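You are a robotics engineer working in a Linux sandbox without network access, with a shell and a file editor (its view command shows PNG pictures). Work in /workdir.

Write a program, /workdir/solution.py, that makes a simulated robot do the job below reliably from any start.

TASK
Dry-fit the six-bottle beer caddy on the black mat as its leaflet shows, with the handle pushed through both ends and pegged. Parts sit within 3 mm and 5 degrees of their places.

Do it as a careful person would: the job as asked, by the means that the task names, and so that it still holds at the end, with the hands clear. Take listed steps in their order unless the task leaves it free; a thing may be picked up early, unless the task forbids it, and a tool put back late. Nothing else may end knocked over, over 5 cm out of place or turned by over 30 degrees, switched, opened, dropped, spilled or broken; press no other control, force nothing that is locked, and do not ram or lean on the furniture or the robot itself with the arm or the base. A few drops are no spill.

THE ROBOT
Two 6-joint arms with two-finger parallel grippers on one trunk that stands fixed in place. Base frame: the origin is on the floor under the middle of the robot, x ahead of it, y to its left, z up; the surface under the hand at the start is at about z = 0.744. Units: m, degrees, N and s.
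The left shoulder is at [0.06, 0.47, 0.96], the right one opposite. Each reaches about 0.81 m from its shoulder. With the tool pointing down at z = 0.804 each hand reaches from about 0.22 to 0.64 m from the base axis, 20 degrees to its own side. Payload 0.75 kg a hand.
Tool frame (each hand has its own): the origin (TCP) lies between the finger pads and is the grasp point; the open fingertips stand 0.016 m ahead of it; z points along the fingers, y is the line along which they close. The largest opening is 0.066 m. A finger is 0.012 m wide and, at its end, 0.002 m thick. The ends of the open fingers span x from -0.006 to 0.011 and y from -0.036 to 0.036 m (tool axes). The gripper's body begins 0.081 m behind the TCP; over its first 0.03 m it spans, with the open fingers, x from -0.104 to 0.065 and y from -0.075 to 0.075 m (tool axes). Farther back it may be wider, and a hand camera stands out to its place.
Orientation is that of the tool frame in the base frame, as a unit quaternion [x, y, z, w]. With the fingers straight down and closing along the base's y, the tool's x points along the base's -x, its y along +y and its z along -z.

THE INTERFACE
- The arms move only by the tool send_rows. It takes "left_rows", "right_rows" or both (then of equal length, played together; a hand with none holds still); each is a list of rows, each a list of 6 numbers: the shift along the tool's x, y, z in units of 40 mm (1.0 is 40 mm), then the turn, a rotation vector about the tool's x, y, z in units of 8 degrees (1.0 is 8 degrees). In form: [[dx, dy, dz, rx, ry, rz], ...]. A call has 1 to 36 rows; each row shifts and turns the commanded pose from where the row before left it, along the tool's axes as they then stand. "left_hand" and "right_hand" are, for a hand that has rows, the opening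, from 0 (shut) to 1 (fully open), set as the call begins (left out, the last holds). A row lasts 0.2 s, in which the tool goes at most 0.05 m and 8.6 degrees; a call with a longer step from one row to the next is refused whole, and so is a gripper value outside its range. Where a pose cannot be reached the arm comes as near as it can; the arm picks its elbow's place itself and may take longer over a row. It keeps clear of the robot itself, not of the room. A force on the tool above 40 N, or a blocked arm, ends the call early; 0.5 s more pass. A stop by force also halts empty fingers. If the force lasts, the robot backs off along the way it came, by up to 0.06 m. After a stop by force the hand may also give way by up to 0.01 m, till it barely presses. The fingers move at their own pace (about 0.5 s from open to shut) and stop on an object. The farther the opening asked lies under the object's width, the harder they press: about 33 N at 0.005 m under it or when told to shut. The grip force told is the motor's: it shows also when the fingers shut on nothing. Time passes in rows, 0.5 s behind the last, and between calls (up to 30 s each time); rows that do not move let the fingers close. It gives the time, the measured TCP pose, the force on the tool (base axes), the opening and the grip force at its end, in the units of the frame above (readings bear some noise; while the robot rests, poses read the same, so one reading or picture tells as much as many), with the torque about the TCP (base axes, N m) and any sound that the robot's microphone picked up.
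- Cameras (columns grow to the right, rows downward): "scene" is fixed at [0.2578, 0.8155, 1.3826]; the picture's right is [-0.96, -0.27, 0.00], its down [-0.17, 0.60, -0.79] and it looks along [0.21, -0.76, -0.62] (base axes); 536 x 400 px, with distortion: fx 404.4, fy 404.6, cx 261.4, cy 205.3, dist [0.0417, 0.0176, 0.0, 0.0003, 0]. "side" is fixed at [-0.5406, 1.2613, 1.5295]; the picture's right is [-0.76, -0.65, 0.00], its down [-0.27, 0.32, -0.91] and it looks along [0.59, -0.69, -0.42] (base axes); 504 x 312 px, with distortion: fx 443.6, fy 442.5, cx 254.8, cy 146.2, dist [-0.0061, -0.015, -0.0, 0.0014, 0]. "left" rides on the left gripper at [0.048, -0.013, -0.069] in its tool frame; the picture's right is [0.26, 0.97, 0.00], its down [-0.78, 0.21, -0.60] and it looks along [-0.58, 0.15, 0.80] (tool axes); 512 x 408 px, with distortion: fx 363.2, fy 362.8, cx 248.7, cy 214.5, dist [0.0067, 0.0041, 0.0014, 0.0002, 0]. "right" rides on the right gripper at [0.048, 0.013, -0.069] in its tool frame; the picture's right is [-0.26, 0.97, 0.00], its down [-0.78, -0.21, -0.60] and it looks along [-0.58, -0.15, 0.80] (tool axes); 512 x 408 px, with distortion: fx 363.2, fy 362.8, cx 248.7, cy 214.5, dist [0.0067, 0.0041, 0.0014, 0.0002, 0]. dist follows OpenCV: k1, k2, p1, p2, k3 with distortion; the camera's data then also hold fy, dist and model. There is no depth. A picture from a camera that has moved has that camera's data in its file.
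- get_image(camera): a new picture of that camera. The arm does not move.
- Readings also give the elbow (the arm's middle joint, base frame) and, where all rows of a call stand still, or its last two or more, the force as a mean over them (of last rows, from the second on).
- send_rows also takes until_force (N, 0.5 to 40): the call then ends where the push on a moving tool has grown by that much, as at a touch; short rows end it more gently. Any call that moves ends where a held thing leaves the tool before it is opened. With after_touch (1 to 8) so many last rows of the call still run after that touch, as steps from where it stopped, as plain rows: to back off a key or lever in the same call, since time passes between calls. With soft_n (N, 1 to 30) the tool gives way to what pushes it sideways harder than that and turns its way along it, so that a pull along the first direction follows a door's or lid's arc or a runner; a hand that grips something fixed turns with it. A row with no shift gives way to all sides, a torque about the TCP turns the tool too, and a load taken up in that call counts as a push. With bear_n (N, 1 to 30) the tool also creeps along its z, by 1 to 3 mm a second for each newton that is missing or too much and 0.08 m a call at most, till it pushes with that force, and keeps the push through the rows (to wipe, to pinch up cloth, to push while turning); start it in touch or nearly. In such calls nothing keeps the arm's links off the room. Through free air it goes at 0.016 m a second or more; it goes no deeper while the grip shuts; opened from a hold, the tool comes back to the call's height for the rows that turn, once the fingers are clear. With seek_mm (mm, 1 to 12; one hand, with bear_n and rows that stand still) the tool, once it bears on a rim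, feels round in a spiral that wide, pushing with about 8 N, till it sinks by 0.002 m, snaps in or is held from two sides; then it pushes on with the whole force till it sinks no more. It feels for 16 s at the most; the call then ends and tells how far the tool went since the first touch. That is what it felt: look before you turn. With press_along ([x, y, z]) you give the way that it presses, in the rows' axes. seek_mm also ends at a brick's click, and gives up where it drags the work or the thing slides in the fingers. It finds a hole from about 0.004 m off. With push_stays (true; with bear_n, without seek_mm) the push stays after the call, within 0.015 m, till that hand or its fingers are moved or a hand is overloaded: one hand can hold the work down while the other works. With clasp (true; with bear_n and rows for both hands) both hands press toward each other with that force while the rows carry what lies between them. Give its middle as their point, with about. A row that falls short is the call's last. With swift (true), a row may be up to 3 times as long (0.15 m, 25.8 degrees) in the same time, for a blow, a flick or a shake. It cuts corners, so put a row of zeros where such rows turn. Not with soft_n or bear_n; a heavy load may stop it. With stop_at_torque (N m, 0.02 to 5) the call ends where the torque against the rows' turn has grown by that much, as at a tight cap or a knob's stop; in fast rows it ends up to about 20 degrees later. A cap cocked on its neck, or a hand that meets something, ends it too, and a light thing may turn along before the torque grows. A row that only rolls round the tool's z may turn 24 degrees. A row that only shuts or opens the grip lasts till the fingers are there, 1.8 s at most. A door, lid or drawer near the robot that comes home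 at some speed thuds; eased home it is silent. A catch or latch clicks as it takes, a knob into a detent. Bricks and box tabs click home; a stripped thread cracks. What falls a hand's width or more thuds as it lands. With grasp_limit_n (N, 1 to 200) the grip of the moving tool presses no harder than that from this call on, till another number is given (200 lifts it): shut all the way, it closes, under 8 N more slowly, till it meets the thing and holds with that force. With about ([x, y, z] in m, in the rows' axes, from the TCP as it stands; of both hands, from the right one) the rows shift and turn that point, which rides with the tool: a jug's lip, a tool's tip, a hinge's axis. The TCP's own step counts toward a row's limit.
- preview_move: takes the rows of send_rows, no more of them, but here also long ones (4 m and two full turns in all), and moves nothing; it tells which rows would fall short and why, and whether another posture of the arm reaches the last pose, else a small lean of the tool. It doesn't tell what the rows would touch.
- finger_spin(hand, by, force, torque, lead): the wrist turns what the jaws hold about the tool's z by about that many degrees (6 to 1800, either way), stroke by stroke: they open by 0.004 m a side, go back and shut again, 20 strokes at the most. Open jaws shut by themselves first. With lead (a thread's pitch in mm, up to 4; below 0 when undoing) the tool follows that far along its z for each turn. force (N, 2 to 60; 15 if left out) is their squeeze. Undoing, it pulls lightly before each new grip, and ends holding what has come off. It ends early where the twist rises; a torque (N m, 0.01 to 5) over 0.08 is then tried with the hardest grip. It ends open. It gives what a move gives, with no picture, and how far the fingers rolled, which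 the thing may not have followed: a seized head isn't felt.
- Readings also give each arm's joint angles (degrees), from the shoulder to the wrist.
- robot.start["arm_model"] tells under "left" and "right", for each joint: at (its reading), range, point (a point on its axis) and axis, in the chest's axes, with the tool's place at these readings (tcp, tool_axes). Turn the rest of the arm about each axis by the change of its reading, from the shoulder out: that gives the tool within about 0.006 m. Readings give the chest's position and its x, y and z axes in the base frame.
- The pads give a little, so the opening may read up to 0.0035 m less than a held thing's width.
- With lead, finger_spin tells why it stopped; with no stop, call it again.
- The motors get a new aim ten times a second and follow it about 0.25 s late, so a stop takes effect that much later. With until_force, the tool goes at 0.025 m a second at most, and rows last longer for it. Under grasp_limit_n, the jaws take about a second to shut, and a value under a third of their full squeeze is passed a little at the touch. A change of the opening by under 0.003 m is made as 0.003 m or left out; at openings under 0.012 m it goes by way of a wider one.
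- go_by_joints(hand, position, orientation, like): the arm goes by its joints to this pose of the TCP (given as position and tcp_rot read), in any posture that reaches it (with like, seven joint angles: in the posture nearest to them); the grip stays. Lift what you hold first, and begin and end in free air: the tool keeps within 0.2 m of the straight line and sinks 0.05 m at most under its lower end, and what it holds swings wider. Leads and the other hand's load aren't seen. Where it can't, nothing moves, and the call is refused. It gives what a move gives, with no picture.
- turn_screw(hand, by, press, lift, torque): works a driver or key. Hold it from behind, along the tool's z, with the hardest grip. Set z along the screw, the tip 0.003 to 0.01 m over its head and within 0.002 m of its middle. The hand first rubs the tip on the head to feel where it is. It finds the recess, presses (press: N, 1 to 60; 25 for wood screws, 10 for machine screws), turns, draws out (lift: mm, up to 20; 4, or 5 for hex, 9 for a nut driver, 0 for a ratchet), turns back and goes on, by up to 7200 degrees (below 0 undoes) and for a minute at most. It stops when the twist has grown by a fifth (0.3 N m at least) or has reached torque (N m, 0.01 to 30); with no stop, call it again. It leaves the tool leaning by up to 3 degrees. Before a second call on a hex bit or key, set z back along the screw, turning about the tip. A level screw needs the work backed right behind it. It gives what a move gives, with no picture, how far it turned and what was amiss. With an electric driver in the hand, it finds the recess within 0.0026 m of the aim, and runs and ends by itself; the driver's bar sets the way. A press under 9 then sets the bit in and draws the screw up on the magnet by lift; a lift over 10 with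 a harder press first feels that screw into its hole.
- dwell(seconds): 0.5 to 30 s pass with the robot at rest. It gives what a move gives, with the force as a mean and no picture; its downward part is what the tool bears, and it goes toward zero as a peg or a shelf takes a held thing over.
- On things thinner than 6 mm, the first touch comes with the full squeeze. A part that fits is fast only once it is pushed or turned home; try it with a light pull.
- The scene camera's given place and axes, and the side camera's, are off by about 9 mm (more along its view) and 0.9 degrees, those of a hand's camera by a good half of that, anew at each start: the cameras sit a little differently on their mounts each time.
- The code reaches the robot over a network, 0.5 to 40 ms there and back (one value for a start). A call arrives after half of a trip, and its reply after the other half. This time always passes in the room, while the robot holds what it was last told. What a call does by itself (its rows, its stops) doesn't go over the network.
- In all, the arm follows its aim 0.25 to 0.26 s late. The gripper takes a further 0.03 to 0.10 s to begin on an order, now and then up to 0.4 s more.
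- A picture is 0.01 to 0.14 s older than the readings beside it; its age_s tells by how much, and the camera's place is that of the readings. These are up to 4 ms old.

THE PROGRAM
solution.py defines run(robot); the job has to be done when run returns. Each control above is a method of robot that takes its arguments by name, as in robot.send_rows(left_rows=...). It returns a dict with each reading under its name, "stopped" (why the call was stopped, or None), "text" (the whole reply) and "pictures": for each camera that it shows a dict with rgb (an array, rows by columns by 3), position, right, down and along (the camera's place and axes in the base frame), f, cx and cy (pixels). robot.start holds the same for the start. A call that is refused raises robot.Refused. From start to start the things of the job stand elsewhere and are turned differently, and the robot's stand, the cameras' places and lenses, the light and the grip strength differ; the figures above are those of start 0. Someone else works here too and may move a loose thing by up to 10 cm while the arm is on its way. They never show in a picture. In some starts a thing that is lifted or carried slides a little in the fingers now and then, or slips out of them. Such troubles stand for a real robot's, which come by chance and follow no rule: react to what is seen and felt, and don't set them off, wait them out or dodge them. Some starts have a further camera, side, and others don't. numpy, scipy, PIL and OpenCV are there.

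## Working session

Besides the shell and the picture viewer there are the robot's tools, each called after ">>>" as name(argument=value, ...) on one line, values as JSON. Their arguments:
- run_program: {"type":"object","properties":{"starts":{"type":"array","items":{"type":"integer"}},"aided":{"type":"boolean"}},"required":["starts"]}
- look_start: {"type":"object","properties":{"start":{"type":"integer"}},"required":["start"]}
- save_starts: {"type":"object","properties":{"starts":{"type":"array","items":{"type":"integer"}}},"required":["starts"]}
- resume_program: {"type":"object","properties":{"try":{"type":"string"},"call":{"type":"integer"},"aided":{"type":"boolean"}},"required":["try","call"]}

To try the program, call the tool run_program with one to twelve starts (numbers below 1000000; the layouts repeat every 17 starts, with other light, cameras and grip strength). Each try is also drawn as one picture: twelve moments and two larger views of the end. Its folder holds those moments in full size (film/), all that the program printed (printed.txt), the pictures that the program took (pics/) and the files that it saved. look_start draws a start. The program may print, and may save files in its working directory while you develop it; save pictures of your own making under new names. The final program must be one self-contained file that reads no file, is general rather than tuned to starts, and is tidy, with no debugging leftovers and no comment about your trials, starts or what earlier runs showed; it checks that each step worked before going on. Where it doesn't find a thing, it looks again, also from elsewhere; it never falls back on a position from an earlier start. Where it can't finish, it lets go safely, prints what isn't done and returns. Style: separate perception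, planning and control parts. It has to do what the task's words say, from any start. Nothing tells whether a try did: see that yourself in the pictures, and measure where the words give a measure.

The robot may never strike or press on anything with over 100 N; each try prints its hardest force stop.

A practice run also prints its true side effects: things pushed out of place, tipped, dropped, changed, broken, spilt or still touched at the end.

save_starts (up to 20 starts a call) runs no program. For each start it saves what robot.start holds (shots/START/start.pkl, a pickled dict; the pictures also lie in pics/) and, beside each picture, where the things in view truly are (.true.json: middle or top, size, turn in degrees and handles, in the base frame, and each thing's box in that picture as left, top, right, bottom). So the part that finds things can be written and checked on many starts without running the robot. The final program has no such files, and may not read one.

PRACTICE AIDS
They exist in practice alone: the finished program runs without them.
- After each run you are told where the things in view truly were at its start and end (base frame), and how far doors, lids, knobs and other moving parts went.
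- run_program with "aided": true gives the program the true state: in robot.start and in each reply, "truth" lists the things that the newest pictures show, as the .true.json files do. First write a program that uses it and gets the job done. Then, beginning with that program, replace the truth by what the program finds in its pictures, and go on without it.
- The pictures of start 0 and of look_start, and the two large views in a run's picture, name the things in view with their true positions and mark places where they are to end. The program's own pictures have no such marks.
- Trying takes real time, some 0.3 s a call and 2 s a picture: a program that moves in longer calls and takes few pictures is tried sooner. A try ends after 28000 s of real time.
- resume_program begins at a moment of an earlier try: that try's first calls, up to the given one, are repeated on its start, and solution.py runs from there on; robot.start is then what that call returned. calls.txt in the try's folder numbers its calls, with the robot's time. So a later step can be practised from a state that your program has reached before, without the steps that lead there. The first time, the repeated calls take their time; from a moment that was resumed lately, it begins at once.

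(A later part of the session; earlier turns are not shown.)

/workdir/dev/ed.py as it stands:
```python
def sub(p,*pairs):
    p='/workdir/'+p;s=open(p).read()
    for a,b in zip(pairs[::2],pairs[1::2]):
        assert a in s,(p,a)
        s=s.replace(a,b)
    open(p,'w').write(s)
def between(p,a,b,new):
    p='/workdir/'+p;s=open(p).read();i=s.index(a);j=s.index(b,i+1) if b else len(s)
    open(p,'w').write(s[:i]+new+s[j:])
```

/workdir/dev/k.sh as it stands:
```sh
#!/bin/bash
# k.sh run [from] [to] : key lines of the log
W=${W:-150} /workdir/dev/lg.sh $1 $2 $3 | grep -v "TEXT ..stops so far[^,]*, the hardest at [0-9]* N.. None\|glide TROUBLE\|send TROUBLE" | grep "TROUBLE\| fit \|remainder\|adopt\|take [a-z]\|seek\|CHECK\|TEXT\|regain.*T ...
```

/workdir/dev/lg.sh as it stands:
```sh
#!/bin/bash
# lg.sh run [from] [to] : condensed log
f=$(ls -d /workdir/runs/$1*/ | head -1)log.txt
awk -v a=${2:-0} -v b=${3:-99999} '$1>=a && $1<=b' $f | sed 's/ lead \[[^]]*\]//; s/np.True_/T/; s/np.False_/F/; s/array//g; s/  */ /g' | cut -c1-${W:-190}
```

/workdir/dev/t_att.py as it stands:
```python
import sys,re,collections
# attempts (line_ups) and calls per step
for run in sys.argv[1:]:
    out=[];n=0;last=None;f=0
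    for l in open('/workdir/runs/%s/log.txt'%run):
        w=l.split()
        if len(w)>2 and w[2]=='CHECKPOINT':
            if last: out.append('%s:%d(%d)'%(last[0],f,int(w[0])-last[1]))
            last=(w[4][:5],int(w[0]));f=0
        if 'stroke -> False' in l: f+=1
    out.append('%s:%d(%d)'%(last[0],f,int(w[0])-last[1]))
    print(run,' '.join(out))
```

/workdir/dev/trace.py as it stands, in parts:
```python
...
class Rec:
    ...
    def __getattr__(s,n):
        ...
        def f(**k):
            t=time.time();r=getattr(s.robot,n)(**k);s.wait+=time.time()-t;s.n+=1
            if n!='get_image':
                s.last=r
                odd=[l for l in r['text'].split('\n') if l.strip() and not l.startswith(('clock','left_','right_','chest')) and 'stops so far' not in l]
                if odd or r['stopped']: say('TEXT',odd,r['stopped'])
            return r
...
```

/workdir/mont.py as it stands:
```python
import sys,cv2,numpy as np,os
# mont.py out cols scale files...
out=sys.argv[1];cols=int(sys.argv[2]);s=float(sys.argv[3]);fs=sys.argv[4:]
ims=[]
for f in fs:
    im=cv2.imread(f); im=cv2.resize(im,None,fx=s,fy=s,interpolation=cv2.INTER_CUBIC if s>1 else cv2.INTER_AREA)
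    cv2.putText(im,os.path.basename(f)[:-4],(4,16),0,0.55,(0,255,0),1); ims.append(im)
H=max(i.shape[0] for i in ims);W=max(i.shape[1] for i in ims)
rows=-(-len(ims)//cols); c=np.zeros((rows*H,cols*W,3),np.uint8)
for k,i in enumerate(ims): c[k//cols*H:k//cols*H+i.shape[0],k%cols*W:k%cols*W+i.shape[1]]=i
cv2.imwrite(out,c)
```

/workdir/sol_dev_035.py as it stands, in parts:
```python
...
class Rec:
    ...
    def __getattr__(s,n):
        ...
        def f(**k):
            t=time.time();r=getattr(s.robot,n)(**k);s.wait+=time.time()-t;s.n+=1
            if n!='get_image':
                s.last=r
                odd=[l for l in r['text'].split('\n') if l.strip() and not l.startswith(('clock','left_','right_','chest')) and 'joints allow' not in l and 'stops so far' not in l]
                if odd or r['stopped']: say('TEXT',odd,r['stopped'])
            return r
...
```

```bash
cd /workdir; python3 dev/t_att.py $(cd runs; ls -d 033* 035* 037*); W=170 dev/k.sh 037_start133 | awk '/CHECKPOINT 7/,0' | head -90
```

```text
033_start103 surve:0(13) set_f:0(32) end:0(22) end:3(61) long:0(26) short:0(32) short:1(46) pale:17(337)
033_start105 surve:0(16) set_f:0(68) end:1(26) end:1(47) long:0(23) short:0(29) short:1(44) pale:1(49) pale:0(28) red:0(30) red:0(28) pale:0(33) pale:0(24) top:0(39) top:1(75) handl:0(93) peg:0(40) peg:0(30) inspe:0(7)
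033_start106 surve:0(20) set_f:0(35) end:2(51) end:0(38) long:0(40) short:0(30) short:0(42) pale:0(35) pale:0(33) red:0(41) red:0(25) pale:0(33) pale:0(47) top:1(88) top:2(77) handl:2(168) peg:0(46) peg:0(27) inspe:0(7)
033_start107 surve:0(19) set_f:0(30) end:0(23) end:1(38) long:0(26) short:0(25) short:0(37) pale:1(44) pale:2(37) red:0(40) red:0(30) pale:0(36) pale:0(27) top:1(42) top:3(64) handl:0(96) peg:0(53) peg:0(32) inspe:0(6)
033_start108 surve:0(20) set_f:0(32) end:2(53) end:0(33) long:0(47) short:0(43) short:0(48) pale:0(33) pale:0(38) red:0(34) red:0(23) pale:2(49) pale:0(34) top:5(112) top:2(56) handl:0(91) peg:0(51) peg:0(38) inspe:0(5)
033_start110 surve:0(14) set_f:0(102) end:0(25) end:0(42) long:0(42) short:0(36) short:0(53) pale:0(28) pale:0(25) red:0(30) red:0(25) pale:0(38) pale:0(31) top:0(27) top:2(55) handl:0(83) peg:0(32) peg:0(25) inspe:0(7)
035_start112 surve:0(16) set_f:0(32) end:2(65) end:1(44) long:0(31) short:0(34) short:0(44) pale:0(32) pale:0(26) red:0(45) red:0(151) pale:0(38) pale:0(28) top:5(104) top:0(35) handl:1(108) peg:0(47) peg:0(36) inspe:0(7)
035_start114 surve:0(17) set_f:0(67) end:0(27) end:1(49) long:0(30) short:1(42) short:0(40) pale:0(33) pale:0(34) red:0(33) red:0(24) pale:0(38) pale:0(30) top:0(31) top:0(37) handl:0(95) peg:0(65) peg:0(38) inspe:0(7)
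035_start116 surve:0(18) set_f:0(67) end:2(54) end:2(74) long:0(63) short:28(791)
035_start117 surve:0(14) set_f:0(52) end:0(21) end:1(54) long:0(34) short:1(42) short:0(40) pale:1(42) pale:0(27) red:0(33) red:0(23) pale:1(34) pale:0(33) top:0(43) top:0(37) handl:0(90) peg:0(34) peg:1(70) inspe:0(7)
035_start118 surve:0(10) set_f:0(84) end:5(83) end:1(50) long:0(33) short:0(30) short:0(38) pale:1(42) pale:1(35) red:0(30) red:0(27) pale:1(44) pale:0(19) top:2(63) top:0(30) handl:0(82) peg:0(45) peg:0(42) inspe:0(7)
035_start119 surve:0(16) set_f:0(84) end:0(42) end:0(39) long:0(23) short:1(44) short:0(47) pale:0(31) pale:0(23) red:0(32) red:0(26) pale:0(31) pale:0(23) top:0(37) top:0(31) handl:0(101) peg:0(74) peg:0(29) inspe:0(7)
037_start120 surve:0(30) set_f:0(35) end:2(47) end:1(60) long:0(34) short:1(53) short:0(40) pale:0(31) pale:0(23) red:0(32) red:0(32) pale:0(45) pale:0(22) top:0(35) top:0(45) handl:1(106) peg:0(52) peg:0(41) centr:0(31)
037_start123 surve:0(10) set_f:0(32) end:0(23) end:0(38) long:0(38) short:1(47) short:0(41) pale:2(51) pale:0(23) red:1(40) red:0(26) pale:0(33) pale:0(19) top:0(32) top:0(32) handl:0(89) peg:0(61) peg:1(49) centr:0(6)
037_start128 surve:0(12) set_f:0(65) end:2(47) end:1(47) long:0(27) short:2(58) short:1(53) pale:21(553)
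037_start130 surve:0(12) set_f:0(66) end:0(29) end:1(47) long:2(48) short:0(39) short:0(28) pale:0(31) pale:0(33) red:0(56) red:0(33) pale:0(34) pale:0(30) top:0(36) top:0(38) handl:0(102) peg:0(44) peg:0(51) centr:0(27)
037_start132 surve:0(24) set_f:0(34) end:0(26) end:0(38) long:0(31) short:3(70) short:0(40) pale:0(34) pale:0(29) red:0(32) red:0(22) pale:0(34) pale:1(53) top:0(30) top:0(31) handl:0(88) peg:0(36) peg:0(35) centr:0(7)
037_start133 surve:0(17) set_f:0(37) end:3(57) end:1(53) long:0(34) short:0(37) short:0(41) pale:12(247)
276 CHECKPOINT 7 pale slat 276
276 take pale_slat0 left c[125. 0. 9.] tilt 22 head 179 q[10. 58. 51. 4. 93. 10.] cost 1.7
278 TEXT ["left joints allow a turn about the tool's z of: [190.0, -160.0]"] None
280 TEXT ["left joints allow a turn about the tool's z of: [180.0, -160.0]"] None
282 TEXT ["left joints allow a turn about the tool's z of: [180.0, -160.0]"] None
283 TEXT ["left joints allow a turn about the tool's z of: [180.0, -160.0]"] None
284 TEXT ["left joints allow a turn about the tool's z of: [180.0, -160.0]"] None
284 fit pale_slat0 f0.0 left c[127. 0. 9.] tilt 22 head -85 q[ 16. 56. 52. 23. 66. 102.] cost 7.3
285 TEXT ["left joints allow a turn about the tool's z of: [280.0, -60.0]"] None
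286 TEXT ["right joints allow a turn about the tool's z of: [110.0, -230.0]"] None
288 TEXT ["left joints allow a turn about the tool's z of: [280.0, -60.0]"] None
290 TEXT ["left joints allow a turn about the tool's z of: [280.0, -60.0]"] None
291 rem 10.7 a 4.1 off [ 3.3 -1.8 8.4 -0.1 -1.2 -0.4]
292 TEXT ["left joints allow a turn about the tool's z of: [280.0, -60.0]"] None
294 TEXT ["left joints allow a turn about the tool's z of: [280.0, -60.0]"] None
296 TEXT ["left joints allow a turn about the tool's z of: [280.0, -60.0]"] None
297 TEXT ["left joints allow a turn about the tool's z of: [280.0, -60.0]"] None
298 TEXT ["left joints allow a turn about the tool's z of: [280.0, -60.0]"] None
300 TEXT ["left joints allow a turn about the tool's z of: [280.0, -60.0]"] None
301 TEXT ["left joints allow a turn about the tool's z of: [280.0, -60.0]"] None
302 rem 4.4 a 0.8 off [-0.9 -0.1 1.4 0.1 1.5 -0.1]
303 TEXT ["left joints allow a turn about the tool's z of: [280.0, -60.0]"] None
304 TEXT ["left joints allow a turn about the tool's z of: [280.0, -60.0]"] None
305 rem 64.1 a 6.2 off [-3.2 3.4 63.9 1.3 0.1 -1.1]
306 TEXT ["left joints allow a turn about the tool's z of: [280.0, -60.0]"] None
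307 TEXT ["right joints allow a turn about the tool's z of: [160.0, -180.0]"] None
309 TEXT ["left joints allow a turn about the tool's z of: [280.0, -60.0]"] None
312 TEXT ["left joints allow a turn about the tool's z of: [280.0, -60.0]"] None
313 TEXT ["left joints allow a turn about the tool's z of: [280.0, -60.0]"] None
314 TEXT ["left joints allow a turn about the tool's z of: [280.0, -60.0]"] None
315 TEXT ["left joints allow a turn about the tool's z of: [280.0, -60.0]"] None
317 TEXT ["left joints allow a turn about the tool's z of: [280.0, -60.0]"] None
318 TEXT ["left joints allow a turn about the tool's z of: [280.0, -60.0]"] None
320 TEXT ["left joints allow a turn about the tool's z of: [280.0, -60.0]"] None
321 TEXT ["left joints allow a turn about the tool's z of: [280.0, -60.0]"] None
322 TEXT ["left joints allow a turn about the tool's z of: [280.0, -60.0]"] None
323 rem 7.5 a 3.9 off [-2.2 1.2 6.8 0.9 0.3 -1.1]
324 TEXT ["left joints allow a turn about the tool's z of: [280.0, -60.0]"] None
325 rem 72.4 a 10.0 off [-2.9 6.1 72. 2.8 0.2 -2.1]
326 TEXT ["left joints allow a turn about the tool's z of: [280.0, -60.0]"] None
327 regain -> ('pale_slat0', True)
328 regain -> ('pale_slat0', True)
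330 TEXT ["left joints allow a turn about the tool's z of: [280.0, -60.0]"] None
332 TEXT ["left joints allow a turn about the tool's z of: [280.0, -60.0]"] None
333 TEXT ["left joints allow a turn about the tool's z of: [280.0, -60.0]"] None
334 TEXT ["left joints allow a turn about the tool's z of: [280.0, -60.0]"] None
335 TEXT ["left joints allow a turn about the tool's z of: [280.0, -60.0]"] None
337 TEXT ["left joints allow a turn about the tool's z of: [280.0, -60.0]"] None
338 TEXT ["left joints allow a turn about the tool's z of: [280.0, -60.0]"] None
339 TEXT ["left joints allow a turn about the tool's z of: [280.0, -60.0]"] None
340 TEXT ["left joints allow a turn about the tool's z of: [280.0, -60.0]"] None
342 TEXT ["left joints allow a turn about the tool's z of: [280.0, -60.0]"] None
343 TEXT ["left joints allow a turn about the tool's z of: [280.0, -60.0]"] None
344 TEXT ["left joints allow a turn about the tool's z of: [280.0, -60.0]"] None
345 TEXT ["left joints allow a turn about the tool's z of: [280.0, -60.0]"] None
346 TEXT ["left joints allow a turn about the tool's z of: [280.0, -60.0]"] None
347 rem 7.1 a 5.7 off [-4.3 2.1 5.4 1.2 0.9 -1. ]
348 TEXT ["left joints allow a turn about the tool's z of: [280.0, -70.0]"] None
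349 rem 74.0 a 12.2 off [-3.2 12.1 73.1 2.6 -0.5 -0.1]
350 TEXT ["left joints allow a turn about the tool's z of: [280.0, -60.0]"] None
351 TEXT ["left joints allow a turn about the tool's z of: [280.0, -60.0]"] None
351 fit TROUBLE the pale slat does not go in
352 fit pale_slat0 f2.9 left c[-126. 0. 9.] tilt 31 head -88 q[13. 53. 51. 32. 70. 97.] cost 11.6
353 TEXT ["left joints allow a turn about the tool's z of: [280.0, -60.0]"] None
355 TEXT ["left joints allow a turn about the tool's z of: [280.0, -60.0]"] None
357 TEXT ["left joints allow a turn about the tool's z of: [280.0, -60.0]"] None
358 TEXT ["left joints allow a turn about the tool's z of: [270.0, -70.0]"] None
359 rem 8.0 a 2.4 off [-0.9 1.3 7.9 0.9 -0.1 -0.5]
360 TEXT ["left joints allow a turn about the tool's z of: [280.0, -60.0]"] None
362 TEXT ["left joints allow a turn about the tool's z of: [280.0, -60.0]"] None
364 TEXT ["left joints allow a turn about the tool's z of: [270.0, -70.0]"] None
365 rem 7.6 a 2.4 off [-1.7 0.9 7.4 0.6 -0.1 -0.5]
366 TEXT ["left joints allow a turn about the tool's z of: [280.0, -60.0]"] None
368 TEXT ["left joints allow a turn about the tool's z of: [280.0, -60.0]"] None
370 TEXT ["left joints allow a turn about the tool's z of: [270.0, -70.0]"] None
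371 TEXT ["left joints allow a turn about the tool's z of: [270.0, -70.0]"] None
372 rem 8.7 a 1.8 off [ 0.2 0.8 8.4 0.6 0.2 -0.5]
373 TEXT ["left joints allow a turn about the tool's z of: [280.0, -60.0]"] None
375 TEXT ["left joints allow a turn about the tool's z of: [280.0, -60.0]"] None
377 TEXT ["left joints allow a turn about the tool's z of: [280.0, -60.0]"] None
379 TEXT ["left joints allow a turn about the tool's z of: [270.0, -70.0]"] None
380 TEXT ["left joints allow a turn about the tool's z of: [270.0, -70.0]"] None
381 rem 7.8 a 3.1 off [-1.5 1.4 7.8 0.6 -0. -0.7]
382 TEXT ["left joints allow a turn about the tool's z of: [280.0, -60.0]"] None
383 TEXT ["left joints allow a turn about the tool's z of: [280.0, -60.0]"] None
383 fit TROUBLE the pale slat does not go in
384 regain -> ('floor0', True)
384 fit pale_slat0 f2.9 left c[-126. 0. 9.] tilt 29 head -88 q[14. 53. 50. 30. 71. 98.] cost 11.7
386 TEXT ["left joints allow a turn about the tool's z of: [280.0, -60.0]"] None
388 TEXT ["left joints allow a turn about the tool's z of: [280.0, -60.0]"] None
```

```bash
cd /workdir && W=170 dev/k.sh 037_start128 | awk '/CHECKPOINT 7/,0' | head -120
```

```text
309 CHECKPOINT 7 pale slat 309
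309 take pale_slat0 left c[ 0. -0. 7.] tilt 15 head 0 q[ 34. 26. 114. -18. 28. 47.] cost 0.5
310 TEXT ["left joints allow a turn about the tool's z of: [210.0, -130.0]"] None
312 TEXT ["left joints allow a turn about the tool's z of: [210.0, -130.0]"] None
314 TEXT ["left joints allow a turn about the tool's z of: [210.0, -130.0]"] None
315 TEXT ["left joints allow a turn about the tool's z of: [210.0, -130.0]"] None
316 TEXT ["left joints allow a turn about the tool's z of: [210.0, -130.0]"] None
318 TEXT ["right joints allow a turn about the tool's z of: [150.0, -190.0]"] None
319 TEXT ["left joints allow a turn about the tool's z of: [250.0, -90.0]"] None
319 take pale_slat0 right c[-125. 0. 9.] tilt 35 head 48 q[ 64. 24. 63. -11. 60. -7.] cost 11.7
320 TEXT ["right joints allow a turn about the tool's z of: [180.0, -160.0]"] None
322 TEXT ["right joints allow a turn about the tool's z of: [180.0, -160.0]"] None
324 TEXT ["right joints allow a turn about the tool's z of: [180.0, -160.0]"] None
325 TEXT ["right joints allow a turn about the tool's z of: [180.0, -160.0]"] None
326 TEXT ["left joints allow a turn about the tool's z of: [250.0, -90.0]"] None
327 TEXT ["left joints allow a turn about the tool's z of: [250.0, -90.0]"] None
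327 fit pale_slat0 f4.5 right c[-124. -0. 6.] tilt 74 head 85 q[ 13. 60. 59. 84. 67. -114.] cost 11.9
328 TEXT ["right joints allow a turn about the tool's z of: [280.0, -60.0]"] None
330 TEXT ["left joints allow a turn about the tool's z of: [190.0, -150.0]"] None
332 TEXT ["right joints allow a turn about the tool's z of: [280.0, -60.0]"] None
334 TEXT ["right joints allow a turn about the tool's z of: [280.0, -60.0]"] None
335 TEXT ["right joints allow a turn about the tool's z of: [280.0, -60.0]"] None
337 TEXT ["right joints allow a turn about the tool's z of: [280.0, -60.0]"] None
338 TEXT ["right joints allow a turn about the tool's z of: [280.0, -60.0]"] None
339 TEXT ["right joints allow a turn about the tool's z of: [280.0, -60.0]"] None
341 TEXT ["right joints allow a turn about the tool's z of: [290.0, -60.0]"] None
342 rem 11.7 a 3.5 off [-2.5 -1.2 10.2 0.4 0.8 0.6]
343 TEXT ["right joints allow a turn about the tool's z of: [280.0, -60.0]"] None
345 TEXT ["right joints allow a turn about the tool's z of: [280.0, -60.0]"] None
346 TEXT ["right joints allow a turn about the tool's z of: [290.0, -60.0]"] None
347 TEXT ["right joints allow a turn about the tool's z of: [290.0, -60.0]"] None
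348 rem 10.1 a 2.7 off [-2.5 0. 9.5 0.4 0.3 0.4]
349 TEXT ["right joints allow a turn about the tool's z of: [280.0, -60.0]"] None
351 TEXT ["right joints allow a turn about the tool's z of: [280.0, -60.0]"] None
352 TEXT ["right joints allow a turn about the tool's z of: [280.0, -60.0]"] None
354 TEXT ["right joints allow a turn about the tool's z of: [290.0, -60.0]"] None
355 TEXT ["right joints allow a turn about the tool's z of: [290.0, -60.0]"] None
356 rem 13.7 a 6.7 off [-5. -2.4 11.4 0.9 1.2 1. ]
357 TEXT ["right joints allow a turn about the tool's z of: [280.0, -60.0]"] None
359 TEXT ["right joints allow a turn about the tool's z of: [280.0, -60.0]"] None
360 TEXT ["right joints allow a turn about the tool's z of: [280.0, -60.0]"] None
361 TEXT ["right joints allow a turn about the tool's z of: [280.0, -60.0]"] None
362 TEXT ["right joints allow a turn about the tool's z of: [280.0, -60.0]"] None
363 TEXT ["right joints allow a turn about the tool's z of: [280.0, -60.0]"] None
365 TEXT ["right joints allow a turn about the tool's z of: [280.0, -60.0]"] None
367 TEXT ["right joints allow a turn about the tool's z of: [290.0, -60.0]"] None
368 TEXT ["right joints allow a turn about the tool's z of: [290.0, -60.0]"] None
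369 rem 10.1 a 2.7 off [-2.3 -0.9 8.4 0.1 0.9 0.3]
370 TEXT ["right joints allow a turn about the tool's z of: [280.0, -60.0]"] None
371 TEXT ["right joints allow a turn about the tool's z of: [280.0, -60.0]"] None
371 fit TROUBLE the pale slat does not go in
372 fit pale_slat0 f4.5 right c[123. -0. 5.] tilt 76 head 86 q[ 13. 62. 55. 84. 69. -112.] cost 13.3
373 TEXT ["left joints allow a turn about the tool's z of: [180.0, -160.0]"] None
374 TEXT ["right joints allow a turn about the tool's z of: [280.0, -60.0]"] None
375 TEXT ["left joints allow a turn about the tool's z of: [230.0, -110.0]"] None
377 TEXT ["right joints allow a turn about the tool's z of: [280.0, -60.0]"] None
379 TEXT ["right joints allow a turn about the tool's z of: [280.0, -60.0]"] None
380 TEXT ["right joints allow a turn about the tool's z of: [280.0, -60.0]"] None
381 TEXT ["right joints allow a turn about the tool's z of: [280.0, -60.0]"] None
382 TEXT ["right joints allow a turn about the tool's z of: [280.0, -60.0]"] None
384 TEXT ["right joints allow a turn about the tool's z of: [290.0, -60.0]"] None
385 rem 32.9 a 22.6 off [ 5.8 17.7 27.7 0.8 2.6 -2.1]
386 TEXT ["right joints allow a turn about the tool's z of: [280.0, -60.0]"] None
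388 TEXT ["right joints allow a turn about the tool's z of: [280.0, -60.0]"] None
389 TEXT ["right joints allow a turn about the tool's z of: [280.0, -60.0]"] None
391 TEXT ["right joints allow a turn about the tool's z of: [290.0, -60.0]"] None
392 TEXT ["right joints allow a turn about the tool's z of: [290.0, -60.0]"] None
393 rem 33.8 a 20.3 off [ 5.4 16.7 28.7 1.3 2.5 -1.5]
394 TEXT ["right joints allow a turn about the tool's z of: [280.0, -60.0]"] None
396 TEXT ["right joints allow a turn about the tool's z of: [280.0, -60.0]"] None
397 TEXT ["right joints allow a turn about the tool's z of: [290.0, -60.0]"] None
398 TEXT ["right joints allow a turn about the tool's z of: [290.0, -60.0]"] None
399 rem 33.5 a 24.5 off [ 7.6 19.2 28.1 1.3 2.6 -2.1]
400 TEXT ["right joints allow a turn about the tool's z of: [280.0, -60.0]"] None
402 TEXT ["right joints allow a turn about the tool's z of: [280.0, -60.0]"] None
403 TEXT ["right joints allow a turn about the tool's z of: [280.0, -60.0]"] None
404 TEXT ["right joints allow a turn about the tool's z of: [280.0, -60.0]"] None
405 TEXT ["right joints allow a turn about the tool's z of: [280.0, -60.0]"] None
406 TEXT ["right joints allow a turn about the tool's z of: [280.0, -60.0]"] None
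408 TEXT ["right joints allow a turn about the tool's z of: [290.0, -60.0]"] None
409 TEXT ["right joints allow a turn about the tool's z of: [290.0, -60.0]"] None
410 rem 32.9 a 21.0 off [ 5.6 17.4 27.7 1.3 2.6 -1.5]
411 TEXT ["right joints allow a turn about the tool's z of: [280.0, -60.0]"] None
412 TEXT ["right joints allow a turn about the tool's z of: [280.0, -60.0]"] None
412 fit TROUBLE the pale slat does not go in
413 fit pale_slat0 f4.5 right c[125. -0. 6.] tilt 75 head 87 q[ 13. 63. 53. 83. 70. -112.] cost 12.1
414 TEXT ["right joints allow a turn about the tool's z of: [280.0, -60.0]"] None
416 TEXT ["right joints allow a turn about the tool's z of: [280.0, -60.0]"] None
418 TEXT ["right joints allow a turn about the tool's z of: [280.0, -60.0]"] None
419 TEXT ["right joints allow a turn about the tool's z of: [280.0, -60.0]"] None
420 TEXT ["right joints allow a turn about the tool's z of: [280.0, -60.0]"] None
422 TEXT ["right joints allow a turn about the tool's z of: [280.0, -60.0]"] None
423 TEXT ["right joints allow a turn about the tool's z of: [280.0, -60.0]"] None
424 TEXT ["right joints allow a turn about the tool's z of: [280.0, -60.0]"] None
425 TEXT ["right joints allow a turn about the tool's z of: [280.0, -60.0]"] None
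426 rem 5.0 a 5.3 off [3.8 1.8 4.9 0.6 0. 1.1]
427 TEXT ["right joints allow a turn about the tool's z of: [280.0, -60.0]"] None
428 TEXT ["right joints allow a turn about the tool's z of: [290.0, -50.0]"] None
430 fit -> (([-0.5, 0.9, 0.3, -0. , 0. , 0.4]), 'floor', ([ 1.8, -0.4, 0.2, 0.2, 0. , -3.5]))
432 TEXT ["right joints allow a turn about the tool's z of: [120.0, -220.0]"] None
433 adopt -> ('pale_slat0', False, ([-0.5, 0.9, 0.3, 0.1, -0.2, 0.3]))
433 seek pale_slat0
434 TEXT ["left joints allow a turn about the tool's z of: [180.0, -160.0]"] None
438 TEXT ["right joints allow a turn about the tool's z of: [120.0, -220.0]"] None
440 TEXT ["right joints allow a turn about the tool's z of: [180.0, -160.0]"] None
442 TEXT ["right joints allow a turn about the tool's z of: [240.0, -100.0]"] None
444 TEXT ["right joints allow a turn about the tool's z of: [160.0, -180.0]"] None
446 TEXT ["right joints allow a turn about the tool's z of: [180.0, -160.0]"] None
449 TEXT ["right joints allow a turn about the tool's z of: [230.0, -110.0]"] None
451 TEXT ["left joints allow a turn about the tool's z of: [300.0, -40.0]"] None
453 TEXT ["right joints allow a turn about the tool's z of: [230.0, -110.0]"] None
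455 TEXT ["right joints allow a turn about the tool's z of: [290.0, -50.0]"] None
457 TEXT ["right joints allow a turn about the tool's z of: [140.0, -200.0]"] None
458 TEXT ["right joints allow a turn about the tool's z of: [80.0, -260.0]"] None
460 TEXT ["right joints allow a turn about the tool's z of: [30.0, -310.0]"] None
463 TEXT ["right joints allow a turn about the tool's z of: [90.0, -260.0]"] None
465 TEXT ["right joints allow a turn about the tool's z of: [10.0, -330.0]"] None
467 TEXT ["right joints allow a turn about the tool's z of: [140.0, -210.0]"] None
469 TEXT ["right joints allow a turn about the tool's z of: [330.0, -10.0]"] None
470 seek -> (True, '[629. -9. 786.] x[-0.06 -1. 0. ] z[-0. 0. 1.]')
```

```bash
cd /workdir && python3 - <<'E'
exec(open('dev/ed.py').read())
sub('dev/trace.py',"and 'stops so far' not in l]","and 'joints allow' not in l and 'stops so far' not in l]")
E
sed -i "s#awk -v a#grep -v 'joints allow a turn[^,]*, [-0-9.]*\\\\]\"\\\\] None' \$f | awk -v a#; s#' \$f | sed#' | sed#" dev/lg.sh; cat dev/lg.sh
for r in $(cd runs; ls -d 033* 035* 037*); do echo "== $r"; W=170 dev/k.sh $r | awk '/CHECKPOINT 7/,/CHECKPOINT 8/' | grep " fit .*cost\| rem " | head -7 | cut -c1-120; done
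```

```text
#!/bin/bash
# lg.sh run [from] [to] : condensed log
f=$(ls -d /workdir/runs/$1*/ | head -1)log.txt
grep -v 'joints allow a turn[^,]*, [-0-9.]*\]"\] None' $f | awk -v a=${2:-0} -v b=${3:-99999} '$1>=a && $1<=b' | sed 's/ lead \[[^]]*\]//; s/np.True_/T/; s/np.False_/F/; s/array//g; s/  */ /g' | cut -c1-${W:-190}
== 033_start103
251 fit pale_slat0 f4.5 right c[124. 0. 11.] tilt 68 head 86 q[14. 60. 52. 75. 66. 74.] cost 11.9
261 rem 7.0 a 0.5 off [-0.1 -0. 6.9 0.8 -0. 0.1]
266 rem 10.2 a 4.8 off [-3.6 -1.5 8.8 0.6 0.7 0.8]
275 rem 7.3 a 1.8 off [ 0.7 0.8 5.1 0.9 -1.1 0.5]
290 rem 7.3 a 1.4 off [ 0.8 -0.5 6.8 0.5 -0.2 0.3]
293 fit pale_slat0 f4.5 right c[124. 0. 12.] tilt 72 head 87 q[13. 63. 51. 79. 68. 71.] cost 12.5
303 rem 10.9 a 5.6 off [-4.2 -2.2 9. 0.4 0.9 0.7]
== 033_start105
272 fit pale_slat0 f4.5 right c[-125. 0. -9.] tilt 67 head 88 q[15. 62. 47. 72. 67. 77.] cost 12.4
284 rem 11.2 a 5.6 off [-2.9 -3.6 7. -0.1 2.1 0.7]
296 rem -1.5 a 0.9 off [ 0.4 -0.3 -3.6 -0.1 -1.1 -0.3]
== 033_start106
275 fit pale_slat0 f4.5 right c[-125. 0. 9.] tilt 67 head 86 q[ 14. 60. 52. 74. 65. -105.] cost 11.7
288 rem 3.8 a 1.4 off [-0.4 -0.8 3.6 0.3 -0.1 0.2]
== 033_start107
216 fit pale_slat0 f4.5 right c[-125. -0. -9.] tilt 67 head 86 q[14. 61. 50. 74. 66. 75.] cost 12.1
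228 rem 9.0 a 4.0 off [-1.1 -2.3 7.2 0.6 0.9 0.7]
239 rem 4.7 a 0.7 off [ 0.2 -0.2 1.4 0. 1.6 -0.2]
== 033_start108
295 fit pale_slat0 f4.5 right c[-125. 0. 9.] tilt 75 head 87 q[ 14. 62. 53. 83. 68. -111.] cost 11.5
306 rem 0.5 a 0.6 off [ 0. -0.1 -0.8 0.4 -0.7 -0.2]
== 033_start110
331 fit pale_slat0 f4.5 right c[-124. -0. -9.] tilt 67 head 86 q[14. 60. 54. 75. 65. 74.] cost 12.4
339 rem 0.7 a 1.3 off [ 0.6 0.3 -1.7 -0.1 -1.2 -0.4]
== 035_start112
283 fit pale_slat0 f4.5 right c[-126. -0. 8.] tilt 74 head 86 q[ 13. 61. 55. 83. 68. -112.] cost 10.9
295 rem 3.3 a 1.1 off [-0.6 -0.6 2.3 0.1 -0.5 -0.1]
== 035_start114
289 fit pale_slat0 f4.5 right c[-125. -0. -9.] tilt 67 head 87 q[ 15. 60. 51. 73. 66. -104.] cost 11.7
299 rem 3.7 a 0.8 off [ 0.8 -0.1 3.6 0.3 0.1 -0.1]
== 035_start116
== 035_start117
277 fit pale_slat0 f4.5 right c[-124. -0. 9.] tilt 74 head 86 q[ 14. 62. 54. 83. 67. -112.] cost 12.5
286 rem 9.8 a 4.2 off [-0.5 -2.3 6.9 0.5 1.5 0.9]
296 rem 0.4 a 1.6 off [ 0.6 -1.3 -0.5 -0.3 -0.5 -0.1]
== 035_start118
349 fit pale_slat0 f4.5 right c[-126. 0. -8.] tilt 67 head 87 q[15. 61. 52. 74. 66. 74.] cost 11.3
359 rem 29.6 a 5.0 off [-1.5 4.6 27.1 1.2 1.3 0.1]
367 rem 3.8 a 1.7 off [-1.3 -0.6 2.9 0. -0.5 0.2]
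== 035_start119
313 fit pale_slat0 f4.5 right c[-126. -0. 9.] tilt 67 head 86 q[ 14. 60. 53. 74. 65. -105.] cost 11.1
323 rem 4.8 a 1.5 off [-0.9 -0.8 4.5 -0.1 0.2 0.2]
== 037_start120
319 fit pale_slat0 f4.5 right c[-125. 0. 8.] tilt 67 head 86 q[ 15. 61. 51. 74. 66. -104.] cost 11.7
327 rem 0.9 a 1.6 off [-1. -1. 0.8 0.2 -0.1 0.1]
== 037_start123
246 fit pale_slat0 f4.5 right c[-125. -0. -9.] tilt 67 head 86 q[14. 61. 50. 74. 66. 75.] cost 11.9
257 rem 10.7 a 2.9 off [-0.6 -1.9 7.1 -0.3 1.8 0.5]
269 rem 11.0 a 5.2 off [-1.7 -3.1 8.5 0.1 1.2 0.9]
277 rem 2.7 a 0.6 off [ 0.7 -0.3 -1.7 0.6 -2.3 -0.1]
== 037_start128
327 fit pale_slat0 f4.5 right c[-124. -0. 6.] tilt 74 head 85 q[ 13. 60. 59. 84. 67. -114.] cost 11.9
342 rem 11.7 a 3.5 off [-2.5 -1.2 10.2 0.4 0.8 0.6]
348 rem 10.1 a 2.7 off [-2.5 0. 9.5 0.4 0.3 0.4]
356 rem 13.7 a 6.7 off [-5. -2.4 11.4 0.9 1.2 1. ]
369 rem 10.1 a 2.7 off [-2.3 -0.9 8.4 0.1 0.9 0.3]
372 fit pale_slat0 f4.5 right c[123. -0. 5.] tilt 76 head 86 q[ 13. 62. 55. 84. 69. -112.] cost 13.3
385 rem 32.9 a 22.6 off [ 5.8 17.7 27.7 0.8 2.6 -2.1]
== 037_start130
288 fit pale_slat0 f4.5 right c[-124. 0. 9.] tilt 75 head 86 q[ 3. 58. 62. 80. 76. -117.] cost 10.8
297 rem -0.3 a 0.6 off [ 0.1 -0.4 -3.4 0.2 -1.6 0.1]
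== 037_start132
285 fit pale_slat0 f4.5 right c[-129. 0. -6.] tilt 75 head 85 q[13. 61. 57. 84. 67. 65.] cost 9.1
294 rem 0.9 a 0.8 off [ 0. -0.6 -4.7 0.2 -3. 0. ]
== 037_start133
284 fit pale_slat0 f0.0 left c[127. 0. 9.] tilt 22 head -85 q[ 16. 56. 52. 23. 66. 102.] cost 7.3
291 rem 10.7 a 4.1 off [ 3.3 -1.8 8.4 -0.1 -1.2 -0.4]
302 rem 4.4 a 0.8 off [-0.9 -0.1 1.4 0.1 1.5 -0.1]
305 rem 64.1 a 6.2 off [-3.2 3.4 63.9 1.3 0.1 -1.1]
323 rem 7.5 a 3.9 off [-2.2 1.2 6.8 0.9 0.3 -1.1]
325 rem 72.4 a 10.0 off [-2.9 6.1 72. 2.8 0.2 -2.1]
347 rem 7.1 a 5.7 off [-4.3 2.1 5.4 1.2 0.9 -1. ]
```

```bash
cd /workdir && ls runs/037_start128/ov | awk '$1>="0327" && $1<="0386"' | tr '\n' ' '; W=200 dev/lg.sh 037_start128 327 371 | cut -c1-210 | grep -v "best ->"; python3 mont.py v/a.png 2 0.8 runs/037_start128/ov/0340_left.jpg runs/037_start128/ov/0342_left.jpg runs/037_start128/ov/0348_left.jpg runs/037_start128/ov/0356_left.jpg
```

```text
0331_left.jpg 0333_left.jpg 0336_left.jpg 0340_left.jpg 0342_left.jpg 0344_left.jpg 0348_left.jpg 0350_left.jpg 0353_left.jpg 0356_left.jpg 0358_left.jpg 0364_left.jpg 0366_left.jpg 0369_left.jpg 0372_regain.jpg 0372_right.jpg 0376_left.jpg 0378_left.jpg 0383_left.jpg 0385_left.jpg  327 355 glide -> left err [-1.3 -0. -0.2] 0.3 F [ 0. -0. -7.] w 39.9
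 327 356 plan -> [('right', 11.9)]
 327 356 fit pale_slat0 fitting 4.5 right c[-124. -0. 6.] tilt 74 head 85 q[ 13. 60. 59. 84. 67. -114.] cost 11.9
 328 358 travel -> 5 corners q[ 13. 53. 59. 81. 67. -108.] right err [-0.7 -0.8 -1.6] 0.3 F [ 2. -0. 4.] w 4.9
 328 358 line_up 
 330 360 travel -> 3 corners q[17. 52. 47. 58. 57. 25.] left err [ 0.6 -1.3 -5.2] 0.9 F [-22. 7. 1.] w 65.7
 331 361 look -> left floor0 272/0.63 end_panel1 869/0.46 pale_slat0 602/0.76 | inhand [ 2.5 -0. 2.6 -0.2 -0.2 0.5]
 332 362 glide -> right err [-0.4 1.5 0.6] 0.2 F [4. 1. 3.] w 4.9
 333 363 look -> left floor0 271/0.69 end_panel1 818/0.41 pale_slat0 568/0.74 | inhand [ 2.5 -0. 2.7 -0.2 -0.3 0.4]
 333 363 settle [ 1.3 0.6 -0.8 -0.1 -0. 0. ]
 335 364 settle -> [-0.8 -1.1 2.4 0.9 0. 0.4]
 336 365 look -> left floor0 271/0.69 end_panel1 818/0.46 pale_slat0 580/0.73 | inhand [ 2.6 -0. 2.6 -0.3 -0.3 0.4]
 336 365 settle [-0.5 -1. 2.6 0.9 0.1 0.5]
 339 366 settle -> [ 0.1 1.1 0. 0.8 -0.3 0.1]
 340 367 look -> left floor0 271/0.67 end_panel1 828/0.44 pale_slat0 566/0.74 | inhand [ 2.6 -0. 2.7 -0.3 -0.4 0.4]
 340 367 settle [ 0. 0.7 -0.1 0.8 -0.2 0.2]
 340 367 settle -> [ 0. 0.7 -0.1 0.8 -0.2 0.2]
 340 367 line_up -> doubt 0.56
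 340 367 stroke 
 341 371 glide -> right err [0.5 3. 8.4] 1.0 F [-6. -3. 8.] w 4.9
 342 372 look -> left floor0 165/0.68 end_panel1 717/0.52 pale_slat0 620/0.71 | inhand [ 2.6 -0. 2.9 0. -0.5 0.6]
 342 372 remainder -> 11.7 of 7.5 astray 3.5 off [-2.5 -1.2 10.2 0.4 0.8 0.6]
 342 372 stroke -> False
 343 373 glide -> right err [ 0.7 1.2 -2.8] 0.4 F [21. 6. -8.] w 4.9
 343 373 line_up 
 344 376 look -> left floor0 271/0.71 end_panel1 798/0.46 pale_slat0 572/0.75 | inhand [ 2.7 -0. 2.9 -0.1 -0.6 0.6]
 345 376 glide -> right err [0.6 0.3 0.7] 0.2 F [20. 4. -6.] w 4.9
 345 376 settle [ 0.5 -1.1 -1.4 -0.1 -0.2 0.1]
 345 376 settle -> [ 0.5 -1.1 -1.4 -0.1 -0.2 0.1]
 345 376 line_up -> doubt 0.75
 345 376 stroke 
 347 380 glide -> right err [1.3 3.2 8.5] 1.0 F [-6. -1. 6.] w 4.9
 348 381 look -> left floor0 271/0.66 end_panel1 721/0.51 pale_slat0 626/0.71 | inhand [ 2.8 -0. 3. 0.1 -1.2 0.5]
 348 381 remainder -> 10.1 of 7.5 astray 2.7 off [-2.5 0. 9.5 0.4 0.3 0.4]
 348 381 stroke -> False
 349 383 glide -> right err [ 2.7 -0.7 -2.1] 0.4 F [23. 5. -8.] w 4.9
 349 383 line_up 
 350 385 look -> left floor0 248/0.68 end_panel1 811/0.45 pale_slat0 569/0.74 | inhand [ 2.9 -0. 3.1 0. -1.3 0.6]
 351 385 glide -> right err [ 0.5 -0.6 -0.5] 0.3 F [23. 5. -7.] w 4.9
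 351 385 settle [-0.7 -1.3 0.9 0.1 0.1 0.2]
 352 386 settle -> [-0.5 0.7 -0.7 0.4 -0.1 -0. ]
 353 387 look -> left floor0 260/0.69 end_panel1 818/0.46 pale_slat0 548/0.74 | inhand [ 2.9 -0. 3.1 0. -1.3 0.6]
 353 387 settle [-0.3 0.7 -0.8 0.4 -0.1 0. ]
 353 387 settle -> [-0.3 0.7 -0.8 0.4 -0.1 0. ]
 353 387 line_up -> doubt 0.61
 353 387 stroke 
 355 391 glide -> right err [0.5 5. 8.2] 1.8 F [3. 0. 6.] w 4.9
 356 392 look -> left floor0 165/0.68 end_panel1 702/0.51 pale_slat0 603/0.71 | inhand [ 3. -0. 3.3 0.3 -1.7 0.9]
 356 392 remainder -> 13.7 of 7.5 astray 6.7 off [-5. -2.4 11.4 0.9 1.2 1. ]
 356 392 stroke -> False
 357 393 glide -> right err [ 1.9 1.6 -1.8] 0.5 F [23. 6. -8.] w 4.9
 357 393 line_up 
 358 395 look -> left floor0 260/0.70 end_panel1 797/0.47 pale_slat0 575/0.76 | inhand [ 3.2 -0. 3.3 0.2 -1.6 0.9]
 359 395 glide -> right err [1. 1.1 1.6] 0.1 F [ 9. 2. -6.] w 4.9
 359 395 settle [ 1.2 -0.5 -1.6 0. 0. -0.1]
 363 397 settle -> [-0.5 -2. -3. 0.3 0.1 0. ]
 364 398 look -> left floor0 259/0.68 end_panel1 811/0.46 pale_slat0 577/0.77 | inhand [ 3.3 -0. 3.3 0.1 -1.6 0.8]
 364 398 settle [-0.2 -2.6 -3.4 0.4 0.1 0.1]
 365 398 settle -> [ 0.8 0.6 -0.9 0.4 0.4 -0.2]
 366 399 look -> left floor0 260/0.69 end_panel1 804/0.47 pale_slat0 573/0.72 | inhand [ 3.3 -0. 3.3 0.1 -1.6 0.8]
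 366 399 settle [ 0.8 0.5 -0.8 0.4 0.4 -0.1]
 366 399 settle -> [ 0.8 0.5 -0.8 0.4 0.4 -0.1]
 366 399 line_up -> doubt 0.54
 366 399 stroke 
 368 403 glide -> right err [-0.4 3.4 6.4] 1.2 F [-4. -3. 8.] w 4.9
 369 405 look -> left floor0 260/0.73 end_panel1 729/0.49 pale_slat0 622/0.76 | inhand [ 3.2 -0. 3.2 -0. -1.8 0.6]
 369 405 remainder -> 10.1 of 7.5 astray 2.7 off [-2.3 -0.9 8.4 0.1 0.9 0.3]
 369 405 stroke -> False
 370 407 glide -> right err [ -3. 1.3 -10.6] 0.9 F [ 24. 6. -10.] w 4.9
 370 407 back_out 
 371 407 glide -> right err [-1. -0.8 -7.3] 0.7 F [ 2. 1. -8.] w 4.9
 371 407 fit TROUBLE the pale slat does not go in
 371 407 recover 
```

View /workdir/v/a.png

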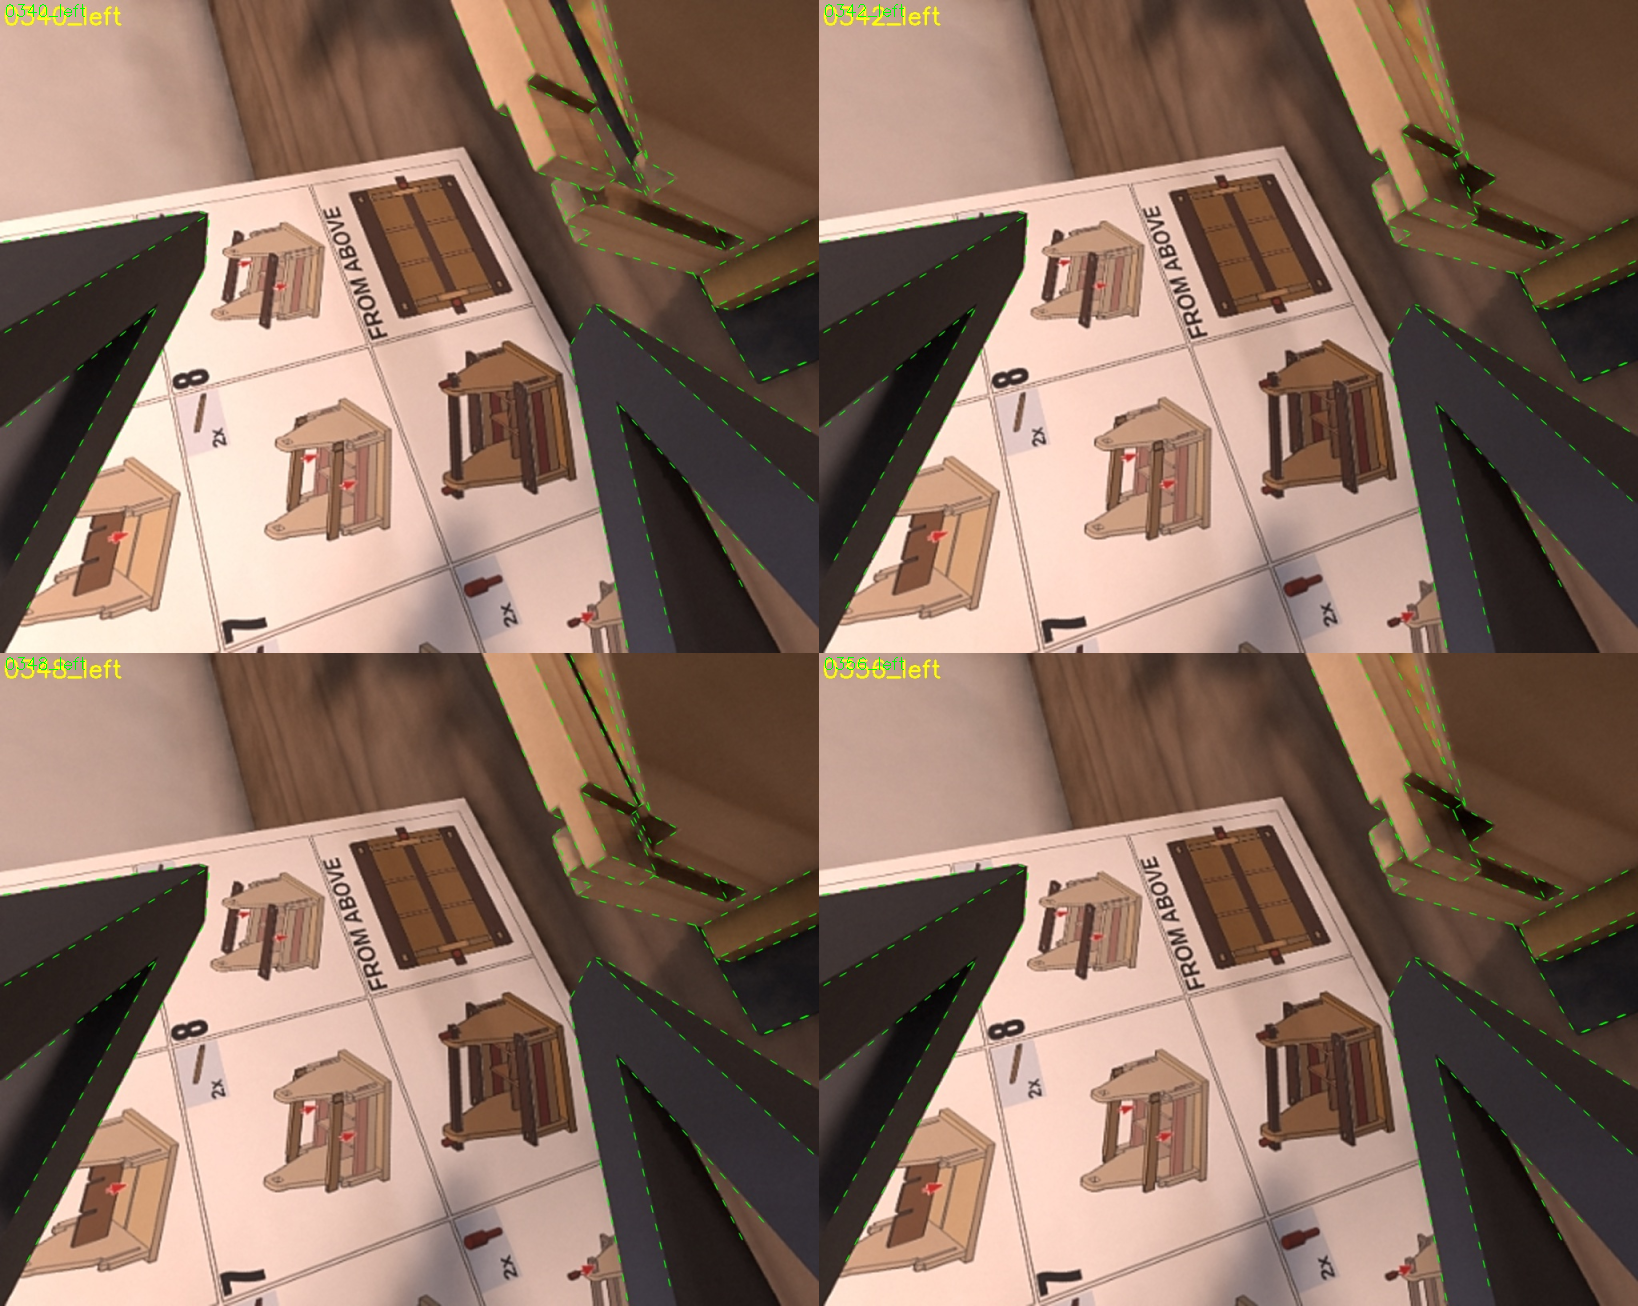

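```bash
cd /workdir && W=200 dev/lg.sh 037_start128 371 433 | cut -c1-200 | grep  "look\|regain\|remainder"; python3 mont.py v/a.png 2 0.8 runs/037_start128/ov/0372_regain.jpg runs/037_start128/ov/0372_right.jpg runs/037_start128/ov/0383_left.jpg runs/037_start128/ov/0385_left.jpg
```

```text
 372 408 regain -> ('end_panel0', False)
 372 408 regain -> ('end_panel1', False)
 372 409 regain -> ('pale_slat0', False)
 372 409 regain -> ('floor0', False)
 372 409 look -> right end_panel0 571/0.01! end_panel1 439/-0.04! pale_slat0 529/0.27! | inhand [ 3.6 0.1 2.7 -1.3 -1. 1.2]
 376 414 look -> left floor0 289/0.65 end_panel1 640/0.53 red_slat0 193/0.68 pale_slat0 474/0.67 | inhand [ 4.1 0. 3.6 -1.2 -1.4 1. ]
 378 416 look -> left floor0 290/0.62 end_panel1 666/0.43 red_slat0 182/0.70 pale_slat0 448/0.68 | inhand [ 4.2 0.1 3.6 -1.2 -1.3 0.9]
 383 419 look -> left floor0 290/0.64 end_panel1 647/0.43 red_slat0 182/0.73 pale_slat0 461/0.72 | inhand [ 4.2 0.1 3.6 -1.2 -1.3 0.9]
 385 424 look -> left floor0 277/0.63 end_panel1 745/0.45 red_slat0 183/0.67 pale_slat0 458/0.73 | inhand [ 4.5 0.1 3.7 -1.1 -1.3 0.8]
 385 424 remainder -> 32.9 of 7.5 astray 22.6 off [ 5.8 17.7 27.7 0.8 2.6 -2.1]
 387 427 look -> left floor0 277/0.64 end_panel1 648/0.45 red_slat0 183/0.72 pale_slat0 457/0.73 | inhand [ 4.5 0.1 3.6 -1.1 -1.3 0.8]
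 390 429 look -> left floor0 277/0.65 end_panel1 649/0.43 red_slat0 183/0.68 pale_slat0 462/0.69 | inhand [ 4.5 0.1 3.5 -1. -1.2 0.8]
 393 434 look -> left floor0 289/0.64 end_panel1 745/0.45 red_slat0 183/0.62 pale_slat0 459/0.75 | inhand [ 4.8 0.1 3.6 -0.8 -1.3 0.9]
 393 434 remainder -> 33.8 of 7.5 astray 20.3 off [ 5.4 16.7 28.7 1.3 2.5 -1.5]
 395 437 look -> left floor0 289/0.64 end_panel1 649/0.42 red_slat0 183/0.67 pale_slat0 461/0.72 | inhand [ 4.7 0.1 3.5 -0.8 -1.3 0.9]
 399 443 look -> left floor0 290/0.66 end_panel1 752/0.47 red_slat0 184/0.64 pale_slat0 436/0.72 | inhand [ 4.9 0.2 3.7 -0.8 -1.2 0.9]
 399 443 remainder -> 33.5 of 7.5 astray 24.5 off [ 7.6 19.2 28.1 1.3 2.6 -2.1]
 401 445 look -> left floor0 290/0.64 end_panel1 682/0.44 red_slat0 183/0.68 pale_slat0 447/0.72 | inhand [ 4.9 0.2 3.6 -0.8 -1.2 0.9]
 407 449 look -> left floor0 290/0.63 end_panel1 663/0.45 red_slat0 184/0.70 pale_slat0 462/0.69 | inhand [ 4.8 0.2 3.5 -0.8 -1.1 0.9]
 410 455 look -> left floor0 290/0.67 end_panel1 754/0.48 red_slat0 184/0.69 pale_slat0 461/0.74 | inhand [ 4.9 0.2 3.6 -0.6 -1.2 0.8]
 410 455 remainder -> 32.9 of 7.5 astray 21.0 off [ 5.6 17.4 27.7 1.3 2.6 -1.5]
 413 458 look -> right end_panel0 342/0.27 end_panel1 370/0.58 pale_slat0 528/0.46 | inhand [ 3. 0.3 0.8 -0.4 -0.7 0.2]
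 415 460 look -> left floor0 287/0.63 end_panel1 712/0.47 red_slat0 184/0.69 pale_slat0 487/0.62 | inhand [ 2.7 0.2 1.5 -0.5 -0.7 0.3]
 417 462 look -> left floor0 287/0.63 end_panel1 650/0.45 red_slat0 184/0.67 pale_slat0 476/0.68 | inhand [ 2.7 0.2 1.5 -0.5 -0.7 0.4]
 421 464 look -> left floor0 290/0.63 end_panel1 666/0.45 red_slat0 184/0.70 pale_slat0 465/0.71 | inhand [ 2.8 0.2 1.5 -0.5 -0.8 0.4]
 426 470 look -> left floor0 302/0.59 end_panel1 666/0.48 red_slat0 184/0.73 pale_slat0 445/0.68 | inhand [ 2.8 0.2 2.2 0.7 -1.5 0.8]
 426 470 remainder -> 5.0 of 7.5 astray 5.3 off [3.8 1.8 4.9 0.6 0. 1.1]
 429 472 regain -> ('pale_slat0', False)
 429 472 look -> left floor0 287/0.63 end_panel1 718/0.47 red_slat0 184/0.71 pale_slat0 82/0.01!
 430 473 regain -> ('pale_slat0', False)
 430 473 look -> left floor0 288/0.63 end_panel1 653/0.45 red_slat0 184/0.71 pale_slat0 444/0.01!
 433 477 regain -> ('pale_slat0', False)
 433 477 regain -> ('end_panel0', False)
 433 477 look -> right end_panel0 411/0.02! end_panel1 799/0.52 long_divider0 614/0.75 short_divider0 311/0.73 short_divider1 277/0.70 pale_slat0 810/-0.01!
```

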